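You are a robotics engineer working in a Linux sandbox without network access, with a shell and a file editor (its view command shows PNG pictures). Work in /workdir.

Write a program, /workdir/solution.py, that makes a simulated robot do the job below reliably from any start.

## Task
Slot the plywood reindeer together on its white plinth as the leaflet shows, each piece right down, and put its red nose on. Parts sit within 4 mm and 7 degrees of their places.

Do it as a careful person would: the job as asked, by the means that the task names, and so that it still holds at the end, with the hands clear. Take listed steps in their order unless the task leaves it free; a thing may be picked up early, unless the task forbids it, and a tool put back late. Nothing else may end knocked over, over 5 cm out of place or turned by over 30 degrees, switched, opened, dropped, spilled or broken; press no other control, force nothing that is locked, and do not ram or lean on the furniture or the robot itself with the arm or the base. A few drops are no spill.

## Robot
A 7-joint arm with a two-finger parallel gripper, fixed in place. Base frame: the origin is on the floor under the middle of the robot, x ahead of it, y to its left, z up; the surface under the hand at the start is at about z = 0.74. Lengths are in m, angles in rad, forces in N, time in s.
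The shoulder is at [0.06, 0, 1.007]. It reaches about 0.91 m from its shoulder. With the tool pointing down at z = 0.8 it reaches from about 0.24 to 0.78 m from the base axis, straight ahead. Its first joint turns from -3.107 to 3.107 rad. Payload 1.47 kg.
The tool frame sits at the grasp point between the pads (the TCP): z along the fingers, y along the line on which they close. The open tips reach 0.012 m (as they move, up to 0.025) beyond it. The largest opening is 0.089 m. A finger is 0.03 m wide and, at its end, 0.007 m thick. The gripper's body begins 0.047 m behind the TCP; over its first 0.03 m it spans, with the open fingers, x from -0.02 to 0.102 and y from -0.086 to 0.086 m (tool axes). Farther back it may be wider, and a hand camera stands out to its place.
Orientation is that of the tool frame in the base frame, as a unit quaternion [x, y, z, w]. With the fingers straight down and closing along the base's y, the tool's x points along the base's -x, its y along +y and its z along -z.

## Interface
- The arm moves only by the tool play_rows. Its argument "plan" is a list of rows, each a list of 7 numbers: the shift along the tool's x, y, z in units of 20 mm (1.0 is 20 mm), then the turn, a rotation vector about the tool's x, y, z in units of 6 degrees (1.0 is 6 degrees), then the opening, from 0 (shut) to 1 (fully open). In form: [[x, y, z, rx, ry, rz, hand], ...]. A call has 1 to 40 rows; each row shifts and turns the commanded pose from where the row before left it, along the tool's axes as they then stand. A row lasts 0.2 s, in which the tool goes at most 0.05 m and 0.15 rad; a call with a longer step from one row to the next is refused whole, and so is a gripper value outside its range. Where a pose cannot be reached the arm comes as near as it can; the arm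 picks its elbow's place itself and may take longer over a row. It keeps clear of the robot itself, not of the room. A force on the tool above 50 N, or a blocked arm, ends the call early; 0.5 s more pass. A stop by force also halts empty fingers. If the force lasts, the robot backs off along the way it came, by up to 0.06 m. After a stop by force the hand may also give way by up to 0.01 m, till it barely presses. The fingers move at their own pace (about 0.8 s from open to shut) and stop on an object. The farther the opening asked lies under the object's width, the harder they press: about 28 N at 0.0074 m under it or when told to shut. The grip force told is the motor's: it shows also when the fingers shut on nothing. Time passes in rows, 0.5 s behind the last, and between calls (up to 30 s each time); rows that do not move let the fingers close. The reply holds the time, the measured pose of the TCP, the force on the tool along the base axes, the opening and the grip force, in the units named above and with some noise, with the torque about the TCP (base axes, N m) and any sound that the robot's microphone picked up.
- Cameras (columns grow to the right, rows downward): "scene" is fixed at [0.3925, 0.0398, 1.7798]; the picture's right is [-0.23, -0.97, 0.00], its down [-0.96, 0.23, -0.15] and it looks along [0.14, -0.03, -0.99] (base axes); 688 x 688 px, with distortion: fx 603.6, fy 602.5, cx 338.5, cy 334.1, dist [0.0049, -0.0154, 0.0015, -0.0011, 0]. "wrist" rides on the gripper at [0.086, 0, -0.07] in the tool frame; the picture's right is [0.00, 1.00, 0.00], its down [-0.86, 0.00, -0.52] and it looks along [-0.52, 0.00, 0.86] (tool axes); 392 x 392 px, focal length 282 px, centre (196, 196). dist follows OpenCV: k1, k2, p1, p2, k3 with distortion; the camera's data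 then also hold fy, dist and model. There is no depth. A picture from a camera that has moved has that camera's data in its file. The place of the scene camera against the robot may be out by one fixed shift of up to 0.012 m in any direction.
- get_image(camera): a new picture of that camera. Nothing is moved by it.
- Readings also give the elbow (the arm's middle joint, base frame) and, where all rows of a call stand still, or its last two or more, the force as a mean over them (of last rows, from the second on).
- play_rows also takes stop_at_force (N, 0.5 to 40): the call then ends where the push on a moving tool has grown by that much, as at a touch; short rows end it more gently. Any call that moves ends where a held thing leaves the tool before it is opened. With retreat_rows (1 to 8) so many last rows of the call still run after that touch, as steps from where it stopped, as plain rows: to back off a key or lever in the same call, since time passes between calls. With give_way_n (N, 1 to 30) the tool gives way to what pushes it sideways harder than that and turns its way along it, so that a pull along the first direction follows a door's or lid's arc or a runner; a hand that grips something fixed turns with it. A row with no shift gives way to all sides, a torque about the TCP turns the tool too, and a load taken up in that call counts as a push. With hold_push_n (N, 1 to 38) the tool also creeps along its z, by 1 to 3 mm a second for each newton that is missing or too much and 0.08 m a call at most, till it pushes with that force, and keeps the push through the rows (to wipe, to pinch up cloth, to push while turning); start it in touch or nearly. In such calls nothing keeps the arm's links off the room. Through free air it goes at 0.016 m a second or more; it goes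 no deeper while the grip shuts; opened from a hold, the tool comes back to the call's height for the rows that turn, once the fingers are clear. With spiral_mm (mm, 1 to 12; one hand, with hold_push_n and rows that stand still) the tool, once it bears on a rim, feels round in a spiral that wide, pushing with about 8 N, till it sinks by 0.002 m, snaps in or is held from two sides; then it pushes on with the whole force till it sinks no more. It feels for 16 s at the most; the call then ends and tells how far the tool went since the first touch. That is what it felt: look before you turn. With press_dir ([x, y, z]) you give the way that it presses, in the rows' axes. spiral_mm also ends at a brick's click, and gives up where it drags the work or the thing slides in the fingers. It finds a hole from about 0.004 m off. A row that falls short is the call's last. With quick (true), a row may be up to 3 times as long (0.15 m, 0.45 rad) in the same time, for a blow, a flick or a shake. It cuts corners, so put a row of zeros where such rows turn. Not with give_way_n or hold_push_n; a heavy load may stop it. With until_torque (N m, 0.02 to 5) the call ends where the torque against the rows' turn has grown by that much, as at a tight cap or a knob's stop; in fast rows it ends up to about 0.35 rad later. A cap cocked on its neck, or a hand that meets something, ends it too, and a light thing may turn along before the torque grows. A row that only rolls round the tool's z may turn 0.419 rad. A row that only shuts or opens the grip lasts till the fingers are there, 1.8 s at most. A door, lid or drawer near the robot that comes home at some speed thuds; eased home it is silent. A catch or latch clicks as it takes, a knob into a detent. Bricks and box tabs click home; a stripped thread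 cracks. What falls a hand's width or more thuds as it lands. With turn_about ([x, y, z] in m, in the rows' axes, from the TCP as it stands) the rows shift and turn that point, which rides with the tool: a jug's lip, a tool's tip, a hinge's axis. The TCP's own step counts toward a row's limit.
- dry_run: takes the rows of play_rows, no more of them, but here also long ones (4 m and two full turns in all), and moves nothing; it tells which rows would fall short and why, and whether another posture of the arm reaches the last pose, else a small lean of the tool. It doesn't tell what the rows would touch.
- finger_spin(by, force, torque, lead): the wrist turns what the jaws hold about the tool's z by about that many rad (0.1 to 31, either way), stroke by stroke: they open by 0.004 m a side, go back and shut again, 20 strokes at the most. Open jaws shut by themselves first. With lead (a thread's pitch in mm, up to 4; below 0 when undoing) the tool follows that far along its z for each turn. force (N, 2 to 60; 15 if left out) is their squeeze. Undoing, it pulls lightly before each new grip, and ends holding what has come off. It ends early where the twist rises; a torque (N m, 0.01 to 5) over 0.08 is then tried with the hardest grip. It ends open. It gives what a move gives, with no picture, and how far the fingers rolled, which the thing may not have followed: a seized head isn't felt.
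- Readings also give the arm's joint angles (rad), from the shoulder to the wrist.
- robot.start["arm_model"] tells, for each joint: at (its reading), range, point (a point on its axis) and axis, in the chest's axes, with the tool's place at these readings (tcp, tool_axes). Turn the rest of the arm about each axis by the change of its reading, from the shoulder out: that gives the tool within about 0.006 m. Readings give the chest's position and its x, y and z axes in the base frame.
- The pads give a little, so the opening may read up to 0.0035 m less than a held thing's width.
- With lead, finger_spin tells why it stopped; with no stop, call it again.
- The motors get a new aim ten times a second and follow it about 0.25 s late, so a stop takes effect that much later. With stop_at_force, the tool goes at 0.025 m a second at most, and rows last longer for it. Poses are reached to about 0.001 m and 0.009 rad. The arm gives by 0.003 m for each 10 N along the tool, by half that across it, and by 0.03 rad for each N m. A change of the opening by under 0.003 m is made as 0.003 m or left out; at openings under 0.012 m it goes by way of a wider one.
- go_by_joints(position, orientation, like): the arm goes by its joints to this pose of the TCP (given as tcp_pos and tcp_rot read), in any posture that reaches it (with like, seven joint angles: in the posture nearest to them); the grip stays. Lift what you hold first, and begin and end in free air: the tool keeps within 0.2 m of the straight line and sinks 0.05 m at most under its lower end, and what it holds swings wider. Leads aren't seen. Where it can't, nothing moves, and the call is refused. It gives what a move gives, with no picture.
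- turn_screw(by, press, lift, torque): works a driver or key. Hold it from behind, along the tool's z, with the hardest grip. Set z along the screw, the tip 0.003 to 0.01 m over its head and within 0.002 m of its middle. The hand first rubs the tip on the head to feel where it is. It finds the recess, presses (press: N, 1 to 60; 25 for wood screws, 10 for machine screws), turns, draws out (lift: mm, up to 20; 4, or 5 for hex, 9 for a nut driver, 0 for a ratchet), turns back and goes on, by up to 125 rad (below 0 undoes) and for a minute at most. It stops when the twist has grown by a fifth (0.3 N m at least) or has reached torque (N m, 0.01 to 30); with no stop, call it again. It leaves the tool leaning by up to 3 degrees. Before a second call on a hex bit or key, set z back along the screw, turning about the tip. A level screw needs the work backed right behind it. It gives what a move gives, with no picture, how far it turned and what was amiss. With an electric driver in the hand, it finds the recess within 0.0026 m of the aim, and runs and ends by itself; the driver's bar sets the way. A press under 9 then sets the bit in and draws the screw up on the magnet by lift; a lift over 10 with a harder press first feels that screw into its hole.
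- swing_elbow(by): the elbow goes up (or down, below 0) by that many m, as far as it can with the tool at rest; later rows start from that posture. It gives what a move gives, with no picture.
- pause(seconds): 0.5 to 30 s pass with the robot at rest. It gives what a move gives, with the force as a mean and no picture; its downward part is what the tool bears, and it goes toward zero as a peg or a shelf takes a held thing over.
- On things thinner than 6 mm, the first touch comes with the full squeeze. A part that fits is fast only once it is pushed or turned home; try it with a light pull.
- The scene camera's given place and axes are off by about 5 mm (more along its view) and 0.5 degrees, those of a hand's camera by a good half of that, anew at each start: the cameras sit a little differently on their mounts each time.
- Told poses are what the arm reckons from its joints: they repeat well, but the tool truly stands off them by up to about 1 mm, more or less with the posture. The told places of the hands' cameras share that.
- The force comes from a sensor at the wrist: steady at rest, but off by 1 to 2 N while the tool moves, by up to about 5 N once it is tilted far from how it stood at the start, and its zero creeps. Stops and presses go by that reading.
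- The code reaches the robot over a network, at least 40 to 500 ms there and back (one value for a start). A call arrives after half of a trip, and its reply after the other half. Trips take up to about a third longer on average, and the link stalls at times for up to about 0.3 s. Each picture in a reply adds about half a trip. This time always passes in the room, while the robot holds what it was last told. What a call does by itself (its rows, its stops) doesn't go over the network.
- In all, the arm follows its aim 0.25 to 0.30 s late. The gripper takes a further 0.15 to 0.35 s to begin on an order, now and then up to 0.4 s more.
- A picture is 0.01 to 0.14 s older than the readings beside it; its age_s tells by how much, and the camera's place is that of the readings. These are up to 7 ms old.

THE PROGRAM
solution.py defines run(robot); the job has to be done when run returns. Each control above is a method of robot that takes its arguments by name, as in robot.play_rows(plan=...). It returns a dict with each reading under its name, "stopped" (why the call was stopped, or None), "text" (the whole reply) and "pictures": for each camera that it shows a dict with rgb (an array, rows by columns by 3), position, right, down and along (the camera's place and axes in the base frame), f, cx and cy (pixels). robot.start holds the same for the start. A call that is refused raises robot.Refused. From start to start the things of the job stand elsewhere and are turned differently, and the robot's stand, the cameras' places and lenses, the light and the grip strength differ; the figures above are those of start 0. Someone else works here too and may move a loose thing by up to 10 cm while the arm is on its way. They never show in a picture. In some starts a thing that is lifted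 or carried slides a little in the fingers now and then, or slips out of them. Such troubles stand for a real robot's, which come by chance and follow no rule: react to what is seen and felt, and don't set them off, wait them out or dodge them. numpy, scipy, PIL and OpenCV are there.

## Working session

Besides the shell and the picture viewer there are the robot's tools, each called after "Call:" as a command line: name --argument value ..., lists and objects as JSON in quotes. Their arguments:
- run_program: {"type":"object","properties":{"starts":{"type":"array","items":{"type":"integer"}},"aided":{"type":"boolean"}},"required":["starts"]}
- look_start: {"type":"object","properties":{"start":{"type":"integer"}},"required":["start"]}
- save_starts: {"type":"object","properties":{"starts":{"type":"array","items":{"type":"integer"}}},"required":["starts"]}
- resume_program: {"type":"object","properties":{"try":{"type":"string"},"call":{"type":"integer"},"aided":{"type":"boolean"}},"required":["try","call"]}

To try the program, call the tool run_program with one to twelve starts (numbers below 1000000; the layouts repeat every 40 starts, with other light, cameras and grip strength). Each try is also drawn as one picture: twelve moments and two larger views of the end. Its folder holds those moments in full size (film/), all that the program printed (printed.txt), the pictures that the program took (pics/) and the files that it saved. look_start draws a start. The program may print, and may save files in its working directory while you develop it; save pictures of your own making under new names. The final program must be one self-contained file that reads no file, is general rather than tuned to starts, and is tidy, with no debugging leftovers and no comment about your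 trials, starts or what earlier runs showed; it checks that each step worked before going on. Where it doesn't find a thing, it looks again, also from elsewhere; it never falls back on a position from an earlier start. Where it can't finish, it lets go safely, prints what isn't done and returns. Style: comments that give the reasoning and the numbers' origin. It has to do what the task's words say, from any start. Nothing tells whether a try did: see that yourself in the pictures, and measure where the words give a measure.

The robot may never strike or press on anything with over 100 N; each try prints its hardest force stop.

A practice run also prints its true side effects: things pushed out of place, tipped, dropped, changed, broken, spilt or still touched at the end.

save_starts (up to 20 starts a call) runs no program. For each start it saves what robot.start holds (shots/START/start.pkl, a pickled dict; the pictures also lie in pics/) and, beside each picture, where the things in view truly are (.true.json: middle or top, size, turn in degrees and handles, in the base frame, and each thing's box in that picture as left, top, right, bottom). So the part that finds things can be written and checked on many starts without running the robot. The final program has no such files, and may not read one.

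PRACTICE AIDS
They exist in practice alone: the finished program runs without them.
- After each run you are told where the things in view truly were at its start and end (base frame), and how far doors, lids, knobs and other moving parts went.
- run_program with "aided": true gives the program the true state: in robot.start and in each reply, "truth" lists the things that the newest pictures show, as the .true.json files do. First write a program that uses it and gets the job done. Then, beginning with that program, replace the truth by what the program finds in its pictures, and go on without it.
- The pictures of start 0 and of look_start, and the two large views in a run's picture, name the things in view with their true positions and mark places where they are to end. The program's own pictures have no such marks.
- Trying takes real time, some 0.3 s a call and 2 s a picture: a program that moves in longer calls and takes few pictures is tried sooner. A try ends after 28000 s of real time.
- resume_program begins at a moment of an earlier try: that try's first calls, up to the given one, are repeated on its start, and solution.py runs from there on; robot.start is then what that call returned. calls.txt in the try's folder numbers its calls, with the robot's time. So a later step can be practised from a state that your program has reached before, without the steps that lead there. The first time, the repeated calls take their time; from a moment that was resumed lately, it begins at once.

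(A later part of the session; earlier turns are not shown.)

```bash
cd /workdir && cat src/e_plan.py
```

```text
# --------------------------------------------------------------------------------------------------
# Planning: where the hand has room, how to take a piece, and where to put it
# --------------------------------------------------------------------------------------------------

# The hand behind the fingers, as boxes in the tool frame: palm, body, a block opposite the camera,
# the camera, its bracket, and the wrist. Measured in scene pictures, with 3 mm added all round.
HAND = np.array([((-25, 25), (-53, 53), (-90, -46)), ((-40, 40), (-53, 53), (-163, -87)),
                 ((-61, -27), (-23, 23), (-138, -82)), ((69, 120), (-20, 20), (-108, -65)),
                 ((34, 93), (-9, 9), (-143, -82)), ((-51, 51), (-51, 51), (-293, -157))])
GAP = 9.0  # how much wider than a piece the fingers open
STANDOFF = 40.0  # the straight way to and from a grip
LIFT = 25.0  # the straight way up from where a piece lies; rails and pegs are 12 mm high at most
HOVER = 40.0  # a carried piece comes no nearer to its slot at speed, since it may have slid down


@dataclass(eq=False)
class Grip:
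    pose: np.ndarray  # the tool's, in the piece's frame
    width: float
    cost: float = 0  # all costs are counted in degrees of lean that would be as unwelcome
    hold: tuple = ()  # the same for grips that take the piece at the same place


@dataclass
class Transfer:
    grip: Grip
    target: np.ndarray  # the piece's pose at the end
    short: float  # how far over that it is let go
    seats: bool  # whether the target is its seat


def hand_limits(opening, margin, sweep=0.0):
    """Lower and upper corners of the hand's boxes, grown by margin and drawn out backward by sweep."""
    limits = np.vstack([finger_limits(opening), HAND]) + [-margin, margin]
    return limits[..., 0] - [0, 0, sweep], limits[..., 1]


def any_inside(points, low, high):
    near = points[((points > low.min(0)) & (points < high.max(0))).all(1)][:, None]
    return ((near > low) & (near < high)).all(2).any()


def pinch(width, lean, depth):
    """The tool's pose for a pinch at the origin of a frame whose z points down and whose y is the
    closing line. The pads' lowest corner is depth under the origin, and the strip of the pads that
    is level with the origin is centred on it."""
    pad = apply(pose(y=-lean), lattice(np.linspace(-15, 15, 31), [0], np.linspace(-25, 0, 26)))
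    down = depth - pad[:, 2].max()
    middle = pad[abs(pad[:, 2] + down) < 3, 0].mean()
    return pose((-middle, 0, down), y=-lean) @ pose((0, 0, -fingertip(width)))


# Near the table the hand can lean 60 degrees with the camera on top, and 30 with it underneath.
LEANS = (0, -15, 15, -22, 22, -30, 30, -45, -60)


@cache
def plate_grips(piece):
    """Grips by the faces, from any side; and by the edges, which can turn a lying piece upright."""
    # Each face grip is turned about a point of the pads, 10 mm behind the tips.
    hands = [pose(y=turn) @ hand_pose((0, 0, fingertip(PLY) - 10), yaw)
             for turn, yaw in lattice(np.arange(-180, 180, 10), (0, 180))]
    holds = [(x, z + 10, 6 * rank) for rank, (x, z) in enumerate(FACE_HOLDS[piece.kind])]
    holds += [(x, z, 80) for x, y, z in piece.patches[0][::2] if y < 0]  # at need, anywhere
    grips = [Grip(pose((x, 0, z)) @ T, PLY, cost, (x, z)) for x, z, cost in holds for T in hands]
    for rank, (x, z, direction, width, play) in enumerate(EDGE_HOLDS[piece.kind]):
        # The tips stop 1.5 or 3 mm short of the far face, which may lie on the table.
        pinches = [(pinch(width, lean, PLY / 2 - short), 8 * short) for lean in LEANS for short in (1.5, 3)]
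        for face, flip, shift in lattice((-90, 90), (0, 180), spaced(-play, play, 4)):
            frame = pose((x, 0, z), y=-direction, x=face, z=90 + flip) @ pose((shift, 0, 0))
            grips += [Grip(frame @ T, width, 40 + 10 * rank + 2 * abs(shift) + cost, (x, z, direction))
                      for T, cost in pinches]
    return grips


def ball_grips(piece):
    """Grips from all round. A pad on the flat, which spans 36 degrees round the axis, would turn
    the nose in the fingers; so the closing line should keep 50 degrees off the axis."""
    width, grips = 2 * NOSE.radius, []
    for yaw, lean in lattice(np.arange(0, 360, 15), LEANS):
        frame = inv(piece.pose) @ hand_pose(piece.place, yaw, lean)
        on_flat = abs(frame[2, 1]) > np.cos(np.radians(50))
        for x, depth in BALL_HOLDS:
            cost = 1.5 * abs(x) + 6 * (7 - depth) + 200 * on_flat
            grips.append(Grip(frame @ pose((x, 0, depth - fingertip(width))), width, cost, (yaw % 180,)))
    return grips


def rough_grips(piece):
    """For a plate that is caught in an odd attitude: the hand comes from above and closes on any
    part that it can get round. The pads then turn the plate in line with them."""
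    points, grips = apply(piece.pose, piece.patches[0][::3]), []
    for point, (yaw, lean) in product(points, lattice(np.arange(0, 360, 20), (0, -25, 25))):
        T = inv(piece.pose) @ hand_pose(point, yaw, lean) @ pose((0, 0, 4 - fingertip(PLY)))
        x, y, z = apply(inv(T), piece.skin).T
        y = y[(abs(x) < 16) & (z < fingertip(PLY))]
        if PLY < np.ptp(y) < 35:
            cost = 2 * np.ptp(y) + 0.5 * norm((point - piece.place)[:2])
            grips.append(Grip(T @ pose((0, (y.min() + y.max()) / 2, 0)), np.ptp(y), cost))
    return grips


class Space:
    """The free space among the known things, with one of them left out."""

    def __init__(self, board, plinth, things, shoulder, at_need=False):
        cloud = np.vstack([apply(thing.pose, thing.skin) for thing in (board, *things)])
        self.cloud = cloud[np.argsort(cloud[:, 2])]
        self.tree = cKDTree(self.cloud, balanced_tree=False, compact_nodes=False)
        self.board, self.plinth, self.shoulder, self.at_need = board, plinth, shoulder, at_need
        self.table = board.pose[2, 3] - BOARD_THICKNESS

    def heights(self, points):
        """How high the points are over what lies under them: the table, the board or the plinth."""
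        heights = points[:, 2] - self.table
        for slab in (self.board, self.plinth):
            local = apply(inv(slab.pose), points)
            heights = np.where((abs(local[:, :2]) < slab.shapes[0].high).all(1), local[:, 2], heights)
        return heights

    def gaps(self, points, most):
        """How near each point is to anything, up to most."""
        gaps, _ = self.tree.query(points, distance_upper_bound=most)
        return np.minimum(gaps, np.minimum(points[:, 2] - self.table, most))

    def gap(self, points, most):
        return self.gaps(points, most).min()

    def bears(self, piece):
        """Whether the piece could rest where it is thought to be, neither sunk in nor afloat,
        allowing for the error of pictures from afar."""
        points = apply(piece.pose, piece.skin)
        return (self.heights(points) < -5).mean() < 0.15 and self.gap(points, 15) < 15

    def posture(self, T):
        """With the elbow up: the elbow, the wrist joint, how much reach is left, and the wrist's
        bend and roll. From the arm's model: the links are 298 and 351 mm long, the forearm's axis
        is 12.75 degrees off its link, and the wrist joint is 247 behind and 76 beside the TCP."""
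        def across(v, axis):
            return unit(v - dot(v, axis)[..., None] * axis)

        z = T[..., :3, 2]
        point = T[..., :3, 3] - 247 * z - self.shoulder
        forearm = unit(unit(point) - 0.5 * UP)
        for _ in range(3):
            wrist = point - 76 * across(forearm, z)
            span = norm(wrist, axis=-1, keepdims=True)
            line, above = unit(wrist), across(UP, unit(wrist))
            angle = np.arccos(np.clip((351 ** 2 + span ** 2 - 298 ** 2) / (2 * 351 * span), -1, 1))
            forearm = np.cos(angle + 0.2225) * line - np.sin(angle + 0.2225) * above
        elbow = wrist + 351 * (np.sin(angle) * above - np.cos(angle) * line)
        roll = angle_between(across(z, forearm), -across(line + above, forearm))
        return elbow + self.shoulder, wrist + self.shoulder, 649 - span[..., 0], angle_between(forearm, z), roll

    def strain(self, T):
        """How awkward a pose is, in degrees of lean. It is infinite where the arm would be nearly
        stretched out or folded up; and, unless there is need, where the wrist is nearly straight
        or rolled far, since the elbow then has to swing wide for a small move."""
        _, _, reach, bend, roll = self.posture(T)
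        swing, spin = swing_and_spin(T)
        # For each measure: where it begins to matter, its limit, and the cost there and beyond.
        wrist = 60 if self.at_need else np.inf
        measures = [(reach, 32, 6, 45, np.inf), (reach, 440, 510, 45, np.inf), (bend, 35, 15, 50, wrist),
                    (roll, 75, 120, 45, wrist), (abs(spin), 120, 160, 40, np.inf), (norm(swing, axis=-1), 0, 95, 57, np.inf)]
        shares = [(ramp(value, easy, limit), cost, beyond) for value, easy, limit, cost, beyond in measures]
        return 0.05 * abs(spin) + sum(np.where(share < 1, share * cost, beyond) for share, cost, beyond in shares)

    def clear(self, T, opening, margin, sweep=0.0):
        """Whether hand and forearm stay margin away from everything, and within the table's ends."""
        low, high = hand_limits(opening, margin, sweep)
        corners = apply(T, np.where(lattice(*[(0, 1)] * 3)[:, None], high, low).reshape(-1, 3))
        lowest = corners[:, 2].min()
        # With the elbow out of place, the wrist joint may hang under a leaning hand.
        hanging = T[2, 3] - 247 * T[2, 2] - 76 * norm(T[:2, 2]) - 60
        aside = abs(apply(inv(self.board.pose), corners)[:, 0]).max()
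        if min(lowest, hanging) < self.table or aside > TABLE_END:
            return False
        points = self.cloud[np.searchsorted(self.cloud[:, 2], lowest):]
        if any_inside(apply(inv(T), points), low, high):
            return False
        # The wrist joint's housing is up to 75 mm thick from its middle, the forearm less.
        elbow, wrist, *_ = self.posture(T)
        return self.gap(np.linspace(wrist, elbow, 7)[:5], 110) > 75 + margin

    def within_reach(self, T):
        """The pose, drawn in toward the shoulder as far as is needed."""
        while self.posture(T)[2] < 15:
            T = pose(10 * unit(self.shoulder - T[:3, 3]) * [1, 1, 0]) @ T
        return T

    def gate(self, T, opening):
        """The pose drawn back along the fingers till the hand is 8 mm clear of everything, or as
        far as it has room to. Between there and T the hand moves straight and slowly."""
        for back in range(10, 160, 10):
            farther = T @ pose((0, 0, -10))
            if back > STANDOFF and (self.clear(T, opening, 8) or not self.clear(farther, opening, 0)):
                break
            if self.posture(farther)[2] < 3:
                break
            T = farther
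        return T

    def route(self, start, goal, opening, load=None):
        """The lowest way, up, across and down, that keeps 25 mm from everything once it is away
        from its ends, or less if it must; None if there is none. load: a held piece's points in
        the tool frame."""
        def passable(T):
            away = min(norm(T[:3, 3] - start[:3, 3]) - 6, norm(T[:3, 3] - goal[:3, 3]))
            margin = np.clip(0.5 * away, -3, most)
            return (self.posture(T)[2] > 2 and self.clear(T, opening, margin)
                    and (load is None or margin <= 0 or self.gap(apply(T, load), margin) == margin))

        def free(a, b):
            path = between(a, b, 12)  # tried in a scattered order, which finds a hindrance sooner
            return all(passable(path[i]) for i in np.argsort(np.arange(len(path)) % 5, kind="stable"))

        def corner(end, height):
            """Straight over an end if that can be reached from it, else off to one side."""
            slants = np.array([(0, 0, 1), (0, -0.4, 1), (0, 0.4, 1), (-0.4, 0, 1), (0.4, 0, 1)])
            corners = (self.within_reach(pose(slant * (height - end[2, 3])) @ end) for slant in slants)
            return next((T for T in corners if free(end, T)), None)

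        def through(*stops):
            """Each leg ends with two rows at rest, or the lagging arm would cut the corner."""
            step = 1.5 * most + 5 if load is None else most + 5
            return [T for a, b in zip(stops, stops[1:]) for T in (*between(a, b, step), b, b)][:-2]

        top = max(start[2, 3], goal[2, 3])
        for most in (25, 12, 5, 2):
            if free(start, goal):
                return through(start, goal)
            for height in np.arange(top, max(top + 1, self.table + 400), 30):
                a, b = corner(start, height), corner(goal, height)
                if a is not None and b is not None and free(a, b):
                    return through(start, a, b, goal)
        return None


class Planner:
    """Lists ways to move one piece nearer to its seat, the best first."""

    def __init__(self, piece, space, failed=()):
        """failed: holds at which taking the piece has not worked."""
        self.piece, self.space, self.failed = piece, space, failed
        self.grips = plate_grips(piece) if piece.flat else ball_grips(piece)
        self.seats = piece.parent.pose @ piece.seat @ piece.twins
        self.fits, self.takes = {}, {}

    @cached_property
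    def lift(self):
        """The shift that gets the piece 6 mm clear of everything, or as clear as can be: straight
        up, which is a long way if it is stuck in a slot, or else aslant from under an overhang."""
        skin, core = apply(self.piece.pose, self.piece.skin), apply(self.piece.pose, self.piece.core)
        options = []
        for way in unit(np.vstack([UP, circle(0.6, 12) + UP, circle(3, 12) + UP])):
            for length in range(5, 80, 5):
                if length > 5 and self.space.gap(core + length * way, 2) < 2:
                    break
                options.append((-self.space.gap(skin + length * way, 6), abs(length - LIFT), length * way))
            gap, _, shift = min(options, key=lambda option: option[:2])
            if gap == -6:
                break
        return shift

    def sorted_grips(self, grips, *places):
        """(cost, grip, places) for all picks of one pose from each stack of places, by rising cost."""
        if not grips:
            return
        poses, costs = np.array([g.pose for g in grips]), np.array([g.cost for g in grips], float)
        for stack in places:
            strains = self.space.strain((stack[None] @ poses[:, None]).reshape(-1, 4, 4))
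            far = norm(apply(stack, self.piece.middle) - self.piece.place, axis=1)
            costs = costs[..., None] + strains.reshape(len(grips), *[1] * (costs.ndim - 1), -1) + far / 20
        for flat in np.argsort(costs, None)[:np.isfinite(costs).sum()]:
            index, *picks = np.unravel_index(flat, costs.shape)
            if self.fits_hand(grips[index]):
                yield costs.flat[flat], grips[index], *(stack[pick] for stack, pick in zip(places, picks))

    def fits_hand(self, grip):
        """Whether the open hand gets round the piece without touching it."""
        if grip not in self.fits:
            points = apply(inv(grip.pose), self.piece.skin)
            self.fits[grip] = not any_inside(points, *hand_limits(grip.width + GAP, 1.0, STANDOFF))
        return self.fits[grip]

    def can_take(self, grip, place, lift):
        """Whether the hand has room to come in, close, and lift the piece from place."""
        key, T, clear = (grip, place.tobytes()), place @ grip.pose, self.space.clear
        if key not in self.takes:
            self.takes[key] = (grip.hold not in self.failed
                               and clear(T, grip.width, 0.6) and clear(T, grip.width + GAP, 0.6, STANDOFF)
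                               and clear(pose(lift) @ T, grip.width, 1.0)
                               and self.space.strain(T @ pose((0, 0, -STANDOFF))) < np.inf)
        return self.takes[key]

    def shortfall(self, grip, target, seats):
        """How far over target the hand must let go to have room; None if that is too far. In a
        slot, the piece slides the rest of the way if it is 9 mm in. Elsewhere it may drop 8 mm,
        unless it would topple or roll away."""
        def has_room(height):
            T = raised(target @ grip.pose, height)
            return clear(T, grip.width, margin) and clear(T, grip.width + GAP, margin, STANDOFF)

        clear, margin = self.space.clear, 1.2 if seats else 0.6
        drop = 8 if self.piece.flat and target[2, 2] < 0.99 else 0
        most, top = (self.piece.travel - 9, self.piece.travel + HOVER) if seats else (drop, LIFT)
        above = [raised(target @ grip.pose, height) for height in spaced(most, top, 12)]
        if not (has_room(most) and self.space.strain(above[-1]) < np.inf
                and all(clear(T, grip.width, margin) for T in above)):
            return None
        return next(height for height in spaced(0, most, 2) if has_room(height))

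    def resting(self, attitude):
        """Poses of the piece on the bare table before the board. It leans as it does in the given
        pose, and is turned about the upright in steps of 15 degrees."""
        spots = apply(self.space.board.pose, lattice((-300, -150, 0, 150, 300), [-235], [-BOARD_THICKNESS]))
        foot = apply(attitude, self.piece.middle)
        foot[2] = apply(attitude, self.piece.skin)[:, 2].min()
        return twisted([(*spot, 0, 0, yaw) for spot in spots for yaw in range(0, 360, 15)]) @ pose(-foot) @ attitude

    def transfers(self):
        def usable(grips):
            return [grip for _, grip, _ in self.sorted_grips(grips, here[None])
                    if self.can_take(grip, here, self.lift)]

        here = self.piece.pose
        # The nose goes onto its peg only from an upright stand, where its axis is known exactly.
        if self.piece.flat or angle_between(here[:3, 2], UP) < 10:
            yield from self.ways_to_seat(here[None])
        takes = usable(self.grips)
        if takes:
            yield from self.ways_to_lay_out(takes[:300]) if self.piece.flat else self.ways_to_right(takes)
        yield from self.ways_to_set_down(takes, here)
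        if self.piece.flat and abs(here[2, 1]) < 0.97:  # more than 14 degrees off lying flat
            yield from self.ways_to_set_down(usable(rough_grips(self.piece)), here)

    def ways_to_seat(self, here):
        """Each millimetre that the piece is left to slide by itself counts as 2 degrees of lean."""
        found = []
        for cost, grip, place, seat in self.sorted_grips(self.grips, here, self.seats):
            short = self.shortfall(grip, seat, True) if self.can_take(grip, place, self.lift) else None
            if short is not None:
                found.append((cost + 1.2 * short, Transfer(grip, seat, short, True)))
                found.sort(key=lambda way: way[0])
            while found and found[0][0] <= cost:
                yield found.pop(0)[1]
        yield from (transfer for _, transfer in found)

    def ways_to_lay_out(self, takes):
        """A plate is put in the open, turned so that it can go on from there: stood up, to be taken
        to its seat by the faces; or laid flat, to be seated or stood up by the edges."""
        stands = self.resting(pose())
        flats = np.vstack([self.resting(pose(x=face)) for face in (-90, 90)])
        faces = [grip for grip in self.grips if grip.width == PLY]
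        edges = [grip for grip in self.grips if grip.width > PLY]
        for rests, grips, ends in ((stands, faces, self.seats), (flats, edges, self.seats), (flats, edges, stands[::7])):
            onward, tried = [], set()
            for _, grip, end in self.sorted_grips(grips, ends):
                if len(onward) < 30 and grip not in onward and self.shortfall(grip, end, ends is self.seats) is not None:
                    onward.append(grip)
            for _, grip, rest in self.sorted_grips(onward, rests):
                if rest.tobytes() not in tried and self.can_take(grip, rest, LIFT * UP):
                    tried.add(rest.tobytes())
                    yield from islice(self.ways_to_rest(takes, rest[None]), 2)

    def ways_to_right(self, takes):
        """The nose is set down as near upright as the hand can turn it: within 30 degrees it
        rights itself, else the next transfer goes on from where it settles."""
        options = []
        for grip, lean in product(takes, LEANS):
            hand = hand_pose((0, 0, 0), 0, lean)
            turn = hand @ inv(grip.pose)
            pads = apply(hand, [(x, 0, fingertip(grip.width)) for x in (-15, 15)])
            if pads[:, 2].min() > apply(turn, self.piece.skin)[:, 2].min() + 1:
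                effort = self.space.strain(self.piece.pose @ grip.pose) + 0.6 * abs(lean) + grip.cost
                options.append((3 * max(angle_between(turn[:3, 2], UP), 8) + effort, grip, turn))
        for _, grip, turn in sorted(options, key=lambda option: option[0])[:60]:
            yield from islice(self.ways_to_rest([grip], self.resting(turn)), 1)

    def ways_to_set_down(self, grips, place):
        """The piece is moved into the open as it is, to settle there as it will."""
        for grip in grips:
            yield from islice(self.ways_to_rest([grip], self.resting(place)), 2)

    def ways_to_rest(self, grips, rests):
        for _, grip, rest in self.sorted_grips(grips, rests):
            short = self.shortfall(grip, rest, False)
            if short is not None and self.space.gap(apply(raised(rest, 12), self.piece.skin), 10) == 10:
                yield Transfer(grip, rest, short, False)

    def shoves(self):
        """Level shifts that would give the piece more room overhead, the best first."""
        def room(shift):
            return sum(self.space.gaps(skin[::5] + shift + height * UP, height).mean() for height in (15, 35, 70))

        skin, core = apply(self.piece.pose, self.piece.skin), apply(self.piece.pose, self.piece.core)
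        shifts = []
        for way in circle(1, 16):
            shifts += takewhile(lambda shift: self.space.gap(core + shift, 2) == 2, np.outer(range(5, 65, 5), way))
        gains = np.array([room(shift) - room(0) - norm(shift) / 10 for shift in shifts])
        return [shifts[index] for index in np.argsort(-gains) if gains[index] > 0 and norm(shifts[index]) > 12]

    def pushes(self):
        """Where no grip has room, the shut fingers push the piece toward the open, their lowest
        corner 2 mm over the floor. Gives the tool's poses before and after each such push."""
        skin, hands = apply(self.piece.pose, self.piece.skin), []
        for yaw, lean in lattice(range(0, 360, 30), (0, -30, 30, -45, -60)):
            T = hand_pose(self.piece.place, yaw, lean) @ pose((-15 * np.sign(lean), 0, -fingertip(0)))
            hands.append(raised(T, skin[:, 2].min() + 2 - self.piece.place[2]))
        strains = self.space.strain(np.array(hands))
        for shift, index in product(self.shoves(), np.argsort(strains)[:np.isfinite(strains).sum()]):
            start, back = hands[index], pose(-3 * unit(shift))
            while any_inside(apply(inv(start), skin), *hand_limits(0, 2, STANDOFF)):
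                start = back @ start
            end = pose(shift) @ inv(back) @ start
            if all(self.space.clear(T, 0, 0.8, STANDOFF) for T in (start, end, *between(start, end, 8))):
                yield start, end
```

```bash
cd /workdir && cat src/d_arm.py; cat harness.py mk.py lg.sh
```

```text
# --------------------------------------------------------------------------------------------------
# Moving
# --------------------------------------------------------------------------------------------------

OPEN = 88.8  # the widest opening


class Setback(Exception):
    """A step did not work. The job goes on from a new look at things."""


class Slipped(Setback):
    """What the hand held has left it."""


class NoWay(Setback):
    """No clear way was found; the arm has not moved."""


def hand_pose(place, yaw, lean=0):
    """Fingers down; at yaw 180 they close along y and the camera is on the far side. A lean tips
    the hand toward the camera's side, which lowers the camera."""
    return pose(place, z=yaw, y=180 - lean)


def view_pose(target, distance, yaw, pitch):
    """The tool's pose when the camera looks at target, pitch degrees off straight down."""
    camera = pose(target, z=yaw, y=180 - pitch) @ pose((0, 0, -distance), z=90)
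    return camera @ inv(MOUNT)


def swing_and_spin(T):
    """The tool's attitude as a swing away from straight down, and a spin about the upright that
    is counted from 'camera away from the robot', where the last joint is in mid range."""
    swing = turn_between(-UP, T[..., :3, 2])
    x_axis = Rotation.from_rotvec(-swing, degrees=True).apply(T[..., :3, 0].copy())
    return swing, wrap(heading(x_axis) - heading(T[..., :3, 3]))


def between(a, b, step):
    """Poses from a (left out) to b, at most step mm and 7 degrees apart. The hand never spins
    through 'camera toward the robot', where the last joint has its ends."""
    ends = []
    for T in (a, b):
        swing, spin = swing_and_spin(T)
        ends.append(np.r_[T[:3, 3], swing, 180 + spin + heading(T[:3, 3])])
    change = ends[1] - ends[0]
    count = int(max(norm(change[:3]) / step, (norm(change[3:6]) + abs(change[6])) / 7)) + 1
    return [twisted(v[:6]) @ hand_pose((0, 0, 0), v[6]) for v in np.linspace(*ends, count + 1)[1:]]


class Arm:
    """The robot's calls, in millimetres and poses."""

    def __init__(self, robot):
        self.robot, self.reply = robot, robot.start
        self.shoulder = 1000 * np.add(robot.start["chest position"], robot.start["arm_model"]["point"][1])
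        self.opening = OPEN  # as asked for

    @property
    def pose(self):
        T = pose(1000 * np.array(self.reply["tcp_pos"]))
        T[:3, :3] = Rotation.from_quat(self.reply["tcp_rot"]).as_matrix()
        return T

    @property
    def width(self):
        return 1000 * self.reply["width"]

    @property
    def elbow(self):
        return 1000 * np.array(self.reply["elbow"])

    def call(self, control, **arguments):
        try:
            return getattr(self.robot, control)(**arguments)
        except self.robot.Refused as refusal:
            raise NoWay(f"{control} was refused: {refusal}") from None

    def rows(self, path):
        poses = np.array([self.pose, *path])
        steps = twist_of(inv(poses[:-1]) @ poses[1:]) / [20, 20, 20, 6, 6, 6]
        return [[*map(float, step), float(self.opening / OPEN)] for step in steps]

    def can_follow(self, path):
        """Asks the robot whether all of the path is in reach; one call takes 40 rows."""
        path = [path[i] for i in np.unique(np.linspace(0, len(path) - 1, 40).round().astype(int))]
        return "every row is in reach" in self.call("dry_run", plan=self.rows(path))["text"]

    def play(self, rows, **guard):
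        """Gives whether the guard ended the rows; any other stop is a setback."""
        for first in range(0, len(rows), 40):
            self.reply = self.call("play_rows", plan=rows[first:first + 40], **guard)
            stopped = self.reply["stopped"]
            if stopped and "left the tool" in stopped:
                raise Slipped("the piece slipped out of the fingers")
            if stopped and not guard:
                raise Setback(stopped)
            if stopped:
                return True
        return False

    def follow(self, path, touch=None):
        """Goes along the path and comes to rest. With touch (N) it goes slowly and stops at that
        force; gives whether it did."""
        rows = self.rows([*path, path[-1], path[-1]])
        touched = self.play(rows, stop_at_force=touch) if touch else self.play(rows)
        if not touched and norm(self.pose[:3, 3] - path[-1][:3, 3]) > 12:
            raise Setback("the arm fell short of its goal")
        return touched

    def straight(self, goal, step=15, touch=None):
        return self.follow(between(self.pose, goal, step), touch)

    def feel_for_hole(self):
        """Presses down lightly and feels round in a spiral, 4 mm wide."""
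        self.play(self.rows([self.pose] * 3), hold_push_n=6, spiral_mm=4, press_dir=(-self.pose[2, :3]).tolist())

    def grip(self, opening):
        self.opening = min(opening, OPEN)
        self.play([[0, 0, 0, 0, 0, 0, float(self.opening / OPEN)]])

    def unfold(self, goal):
        """Goes to goal by the joints, into the posture that has the elbow up and all joints in mid
        range. On straight paths the arm picks its own posture, which drifts toward their ends."""
        bearing = float(np.radians(heading(goal[:3, 3])))
        turn = Rotation.from_matrix(goal[:3, :3]).as_quat()
        self.reply = self.call("go_by_joints", position=(goal[:3, 3] / 1000).tolist(),
                               orientation=turn.tolist(), like=[bearing, 0, 0, 2, 0, 1, bearing])
        if self.reply["stopped"]:
            raise Setback(self.reply["stopped"])
        self.reply = self.call("pause", seconds=0.5)

    def raise_elbow(self, height):
        self.reply = self.call("swing_elbow", by=float(height / 1000))

    def picture(self):
        raw = self.call("get_image", camera="wrist")["pictures"]["wrist"]
        return Picture(raw, self.pose[:3, 3], self.width)


# ================================ development harness (not part of the final program) ================
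import pickle, time, traceback, functools
_DROP = globals().get('_DROP', {})
np.set_printoptions(precision=1, suppress=True, linewidth=200)
_S = {'job': None, 'robot': None, 'pics': [], 'depth': 0, 'truth': None, 'log': None, 'calls': 0}
def _say(*a):
    print(f"{_S['job'].arm.reply['t'] if _S['job'] else 0:6.1f} c{_S['calls']:<3d}" + ' ' * _S['depth'], *a, file=_S['log'], flush=True)
def _things(t): return t['things'] if isinstance(t, dict) else t
class _Proxy:
    def __init__(s, r): s._r = r
    def __getattr__(s, k):
        v = getattr(s._r, k)
        if not callable(v) or isinstance(v, type): return v
        def f(**kw):
            out = v(**kw); _S['calls'] += 1
            if k == 'get_image': _S['raw'] = out
            if k in ('play_rows', 'go_by_joints', 'swing_elbow'): _S.setdefault('joints', []).append([_S['calls'], out['t'], *out['joint angles'], *out['tcp_pos'], *out['elbow']])
            if any('out of reach' in x for x in out): _say('!short', [out[x] for x in out if 'out of reach' in x][0][:150])
            if out.get('truth') is not None and k == 'get_image': _S['truth'] = _things(out['truth'])
            if out.get('stopped'): _say('!stopped', out['stopped'][:90], np.array(out['ft_force']))
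            if 'sound' in out['text'].lower() or 'heard' in out['text'].lower(): _say('!sound', [l for l in out['text'].split('\n') if 'sound' in l.lower() or 'heard' in l.lower()])
            if k == 'dry_run' and 'every row' not in out['text']: _say('!dry', out['text'][:300].replace('\n', ' '))
            return out
        return f
def _state():
    j = _S['job']
    return dict(things={t.name: (None if t.pose is None else t.pose.copy(), t.held) for t in [j.board, *j.eyes.things]}, mount=j.eyes.mount.copy(), white=j.eyes.white.copy(), seated=[p.name for p in j.seated],
                racks=next((t.solids for t in j.eyes.things if t.name == 'racks'), None) and [(b.loops[0], b.half * 2, b.frame) for b in next(t.solids for t in j.eyes.things if t.name == 'racks')])
_picture = Arm.picture
def _pic(self):
    p = _picture(self); raw = dict(_S['raw']['pictures']['wrist']); raw['png'] = cv2.imencode('.png', raw.pop('rgb'))[1].tobytes()
    p.index = len(_S['pics'])
    _S['pics'].append(dict(raw=raw, tool=self.pose, width=self.width, truth=_S['truth'], state=_state(), call=_S['calls']))
    return p
Arm.picture = _pic
def _d(T):
    sw, sp = swing_and_spin(T); return f"{T[:3,3]} spin{sp:.0f} lean{norm(sw):.0f}"
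def _where(t):
    if t.pose is None: return f'{t.name}: ?'
    T = t.pose_at(_S['job'].arm.pose); c = apply(T, (t.skin.min(0) + t.skin.max(0)) / 2)
    s = f"{t.name}{'*' * t.held}: {c} yaw{heading(T[:3,0]):.1f} tilt{angle_between(T[:3,2], UP):.1f}"
    tr = [x for x in _S['truth'] or [] if t.name.split()[-1] in x['name'].split()[-1]]
    if tr:
        x = min(tr, key=lambda x: norm(np.array(x['centre']) * 1000 - c)); s += f" err{c - np.array(x['centre']) * 1000} T:yaw{x.get('yaw')} tilt{x.get('tilt')}"
    return s
def _fmt(a):
    if isinstance(a, Planner): return 'planner'
    if isinstance(a, Thing): return a.name
    if isinstance(a, Picture): return f'#{a.index}'
    if isinstance(a, Transfer): return f"<{'SEAT' if a.seats else 'REST'} {_fmt(a.grip)} to {_d(a.target @ a.grip.pose)}>"
    if isinstance(a, Grip): return f"grip(w{a.width:.0f} c{a.cost:.0f} tip{apply(a.pose, [0, 0, fingertip(a.width)])} z{(10 * a.pose[:3,2]).round()})"
    if isinstance(a, np.ndarray): return _d(a) if a.shape == (4, 4) else str(a) if a.size < 8 else f'arr{a.shape}'
    if isinstance(a, (list, tuple)): return '[' + ' '.join(map(_fmt, a)) + ']' if len(a) < 20 else f'list{len(a)}'
    if isinstance(a, float): return f'{a:.2f}'
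    return str(a)
def _trace(cls, name, enter=True, after=None, args=None):
    if not hasattr(cls, name): return
    f = getattr(cls, name)
    @functools.wraps(f)
    def g(self, *a, **k):
        head = name + '(' + ', '.join(map(_fmt, a[:args])) + ''.join(f', {x}={_fmt(y)}' for x, y in k.items() if x != 'about') + ')'
        if enter: _say(head)
        _S['depth'] += 1; t0 = time.process_time()
        try: out = f(self, *a, **k)
        except Exception as e:
            _S['depth'] -= 1; _say(name if enter else head, 'RAISED', repr(e)); raise
        _S['depth'] -= 1; dt = time.process_time() - t0
        if out is not None or not enter or after: _say(name if enter else head, '->', _fmt(out), f'({dt:.1f}s)' if dt > 1 else '', after(self, *a) if after else '')
        return out
    setattr(cls, name, g)
for n in ('look_round', 'take', 'insert', 'set_down', 'release', 'put_aside', 'inspect', 'push', 'finish'): _trace(Job, n)
for n in ('is_seated', 'look_at', 'survey'): _trace(Job, n, False)
_trace(Job, 'choose', False, args=1)
_trace(Arm, 'feel_for_hole', False, after=lambda s: s.reply['text'][-200:].replace('\n', ' ') * 0 + str(s.pose[:3, 3]))
_trace(Arm, 'raise_elbow', False)
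_trace(Eyes, 'find_axis', False, after=lambda s, p, *a: _where(p))
_trace(Job, 'locate', after=lambda s, p, *a: _where(p))
_trace(Job, 'track', False, after=lambda s, p, *a: f"slid{(p.place - apply(s.first_hold[1], p.middle))} {twist_of(inv(s.first_hold[1]) @ p.pose)[3:]} {_where(p)}")
_trace(Eyes, 'search', False, after=lambda s, p, *a: _where(p), args=2)
_trace(Arm, 'grip', False, after=lambda s, *a: f'{s.width:.1f}')
_fit = Eyes.fit
def _fit2(self, group, pictures, sigma, *a, **k):
    import sys
    before = [t.pose for t in group]; out = _fit(self, group, pictures, sigma, *a, **k)
    if sys._getframe(1).f_code.co_name != 'search':
        t = group[0]; m = twist_of(inv(before[0]) @ t.pose); m[:3] = apply(t.pose, t.middle) - apply(before[0], t.middle)
        _say(f"fit {t.name}{'+' * (len(group) - 1)} {_fmt(pictures)} {out:.2f} moved{m}")
    return out
Eyes.fit = _fit2
_follow = Arm.follow
def _follow2(self, path, touch=None, *a, **k):
    out = _follow(self, path, touch, *a, **k)
    if touch: _say('guarded', out, 'off', self.pose[:3, 3] - path[-1][:3, 3], np.array(self.reply['ft_force']))
    return out
Arm.follow = _follow2
_rng = np.random.default_rng(); _dropped = set()
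_go = Job.go
def _go2(self, goal):
    p = self.held
    if p and p.name not in _dropped:
        _dropped.add(p.name)
        if _rng.random() < _DROP.get(p.kind, _DROP.get('all', 0)):
            arm = self.arm; path = self.route(goal) or [arm.pose]; f = float(np.clip(_rng.uniform(-0.1, 1.1), 0, 1))
            k = int(f * len(path)); path = [arm.pose, *path, path[-1], path[-1], path[-1]][:k + 4]
            rows = arm.rows(path)
            for r in rows[k:]: r[6] = (arm.width + 3.5) / OPEN
            for i in range(0, len(rows), 40): arm.reply = arm.robot.play_rows(plan=rows[i:i + 40])
            arm.reply = arm.robot.pause(seconds=0.7); arm.grip(0); _say('FORCED DROP', p.name, round(f, 2), _d(arm.pose))
            raise Slipped(f'forced drop of {p.name} at {f:.2f}')
    return _go(self, goal)
Job.go = _go2
_init = Job.__init__
def _init2(self, robot):
    st = globals().get('_RESUME')
    if st:
        robot.start.setdefault('arm_model', {'point': [[0, 0, 0]] * 2}); robot.start.setdefault('chest position', [0, 0, 0])
    _init(self, robot); _S['job'] = self
    if st:
        j = self; j.arm.shoulder = np.array(st['shoulder']); j.arm.opening = j.arm.width; _S['calls'] = st['call']
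        j.eyes.things += [make_leaflet(j.board), Thing('racks', 'board', [], [Prism(o, t, np.array(f)) for o, t, f in st['racks']])]
        for t in [j.board, *j.eyes.things]:
            T, t.held = st['things'][t.name]; t.pose = None if T is None else np.array(T)
        for t in j.eyes.things[-2:]: t.pose = j.board.pose
        j.eyes.mount = np.array(st['mount']); j.eyes.white = np.array(st['white']); j.seated = [p for p in j.pieces if p.name in st['seated']]
        j.nose_stand = apply(j.plinth.pose, [225, 105, -9]) if 0 else np.array(j.plinth.pose[:3, 3]) + [105, -225, -9.3]
Job.__init__ = _init2
_step = Job.step
def _step2(self):
    if any(p.name == _DROP.get('stop') for p in self.seated): return True
    return _step(self)
Job.step = _step2
_run = run
def run(robot):
    _S['log'] = open('log.txt', 'w'); _S['robot'] = robot; t0 = time.process_time()
    try: _run(_Proxy(robot))
    except Exception:
        _say(traceback.format_exc()); print(traceback.format_exc()[-600:])
    finally:
        _say('END cpu', round(time.process_time() - t0)); 
        pickle.dump(dict(pics=_S['pics'], final=_state(), joints=np.array(_S.get('joints', [])), shoulder=_S['job'].arm.shoulder), open('rec.pkl', 'wb'))
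import sys,pickle,base64
PARTS=['a_geom','b_kit','c_vision','d_arm','e_plan','f_job']
s=''.join(open(f'/workdir/src/{p}.py').read() for p in PARTS)
for extra in sys.argv[1:]:
    if extra.endswith('.py'): s+=open(extra).read()
    elif '@' in extra:
        run,call=extra.split('@'); d=pickle.load(open(f'/workdir/runs/{run}/rec.pkl','rb'))
        st=next(e['state'] for e in d['pics'] if e['call']>int(call))
        import numpy as np
        def plain(x):
            if isinstance(x,np.ndarray): return x.tolist()
            if isinstance(x,dict): return {k:plain(v) for k,v in x.items()}
            if isinstance(x,(list,tuple)): return [plain(v) for v in x]
            return x.item() if isinstance(x,np.generic) else x
        s+='\n_RESUME = %r\n'%(plain(dict(st,shoulder=d['shoulder'],call=int(call))),)
    else: s+='\n_DROP = dict(%s)\n'%extra
compile(s,'solution.py','exec'); open('/workdir/solution.py','w').write(s)
#!/bin/bash
# lg.sh run from to : compact log
awk -v a=${2:-0} -v b=${3:-99999} '$1+0>=a && $1+0<=b' runs/$1/log.txt | grep -v -E "is_seated.*False|grip\(.*None  (1[78]|9\.2|8\.8|88)|locate\(|look_at|take\(|insert\(|release\(|guarded False" | sed -e 's/stopped in row/row/; s/; the commanded.*\[/ [/; s/  */ /g' | cut -c1-${4:-190}
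```

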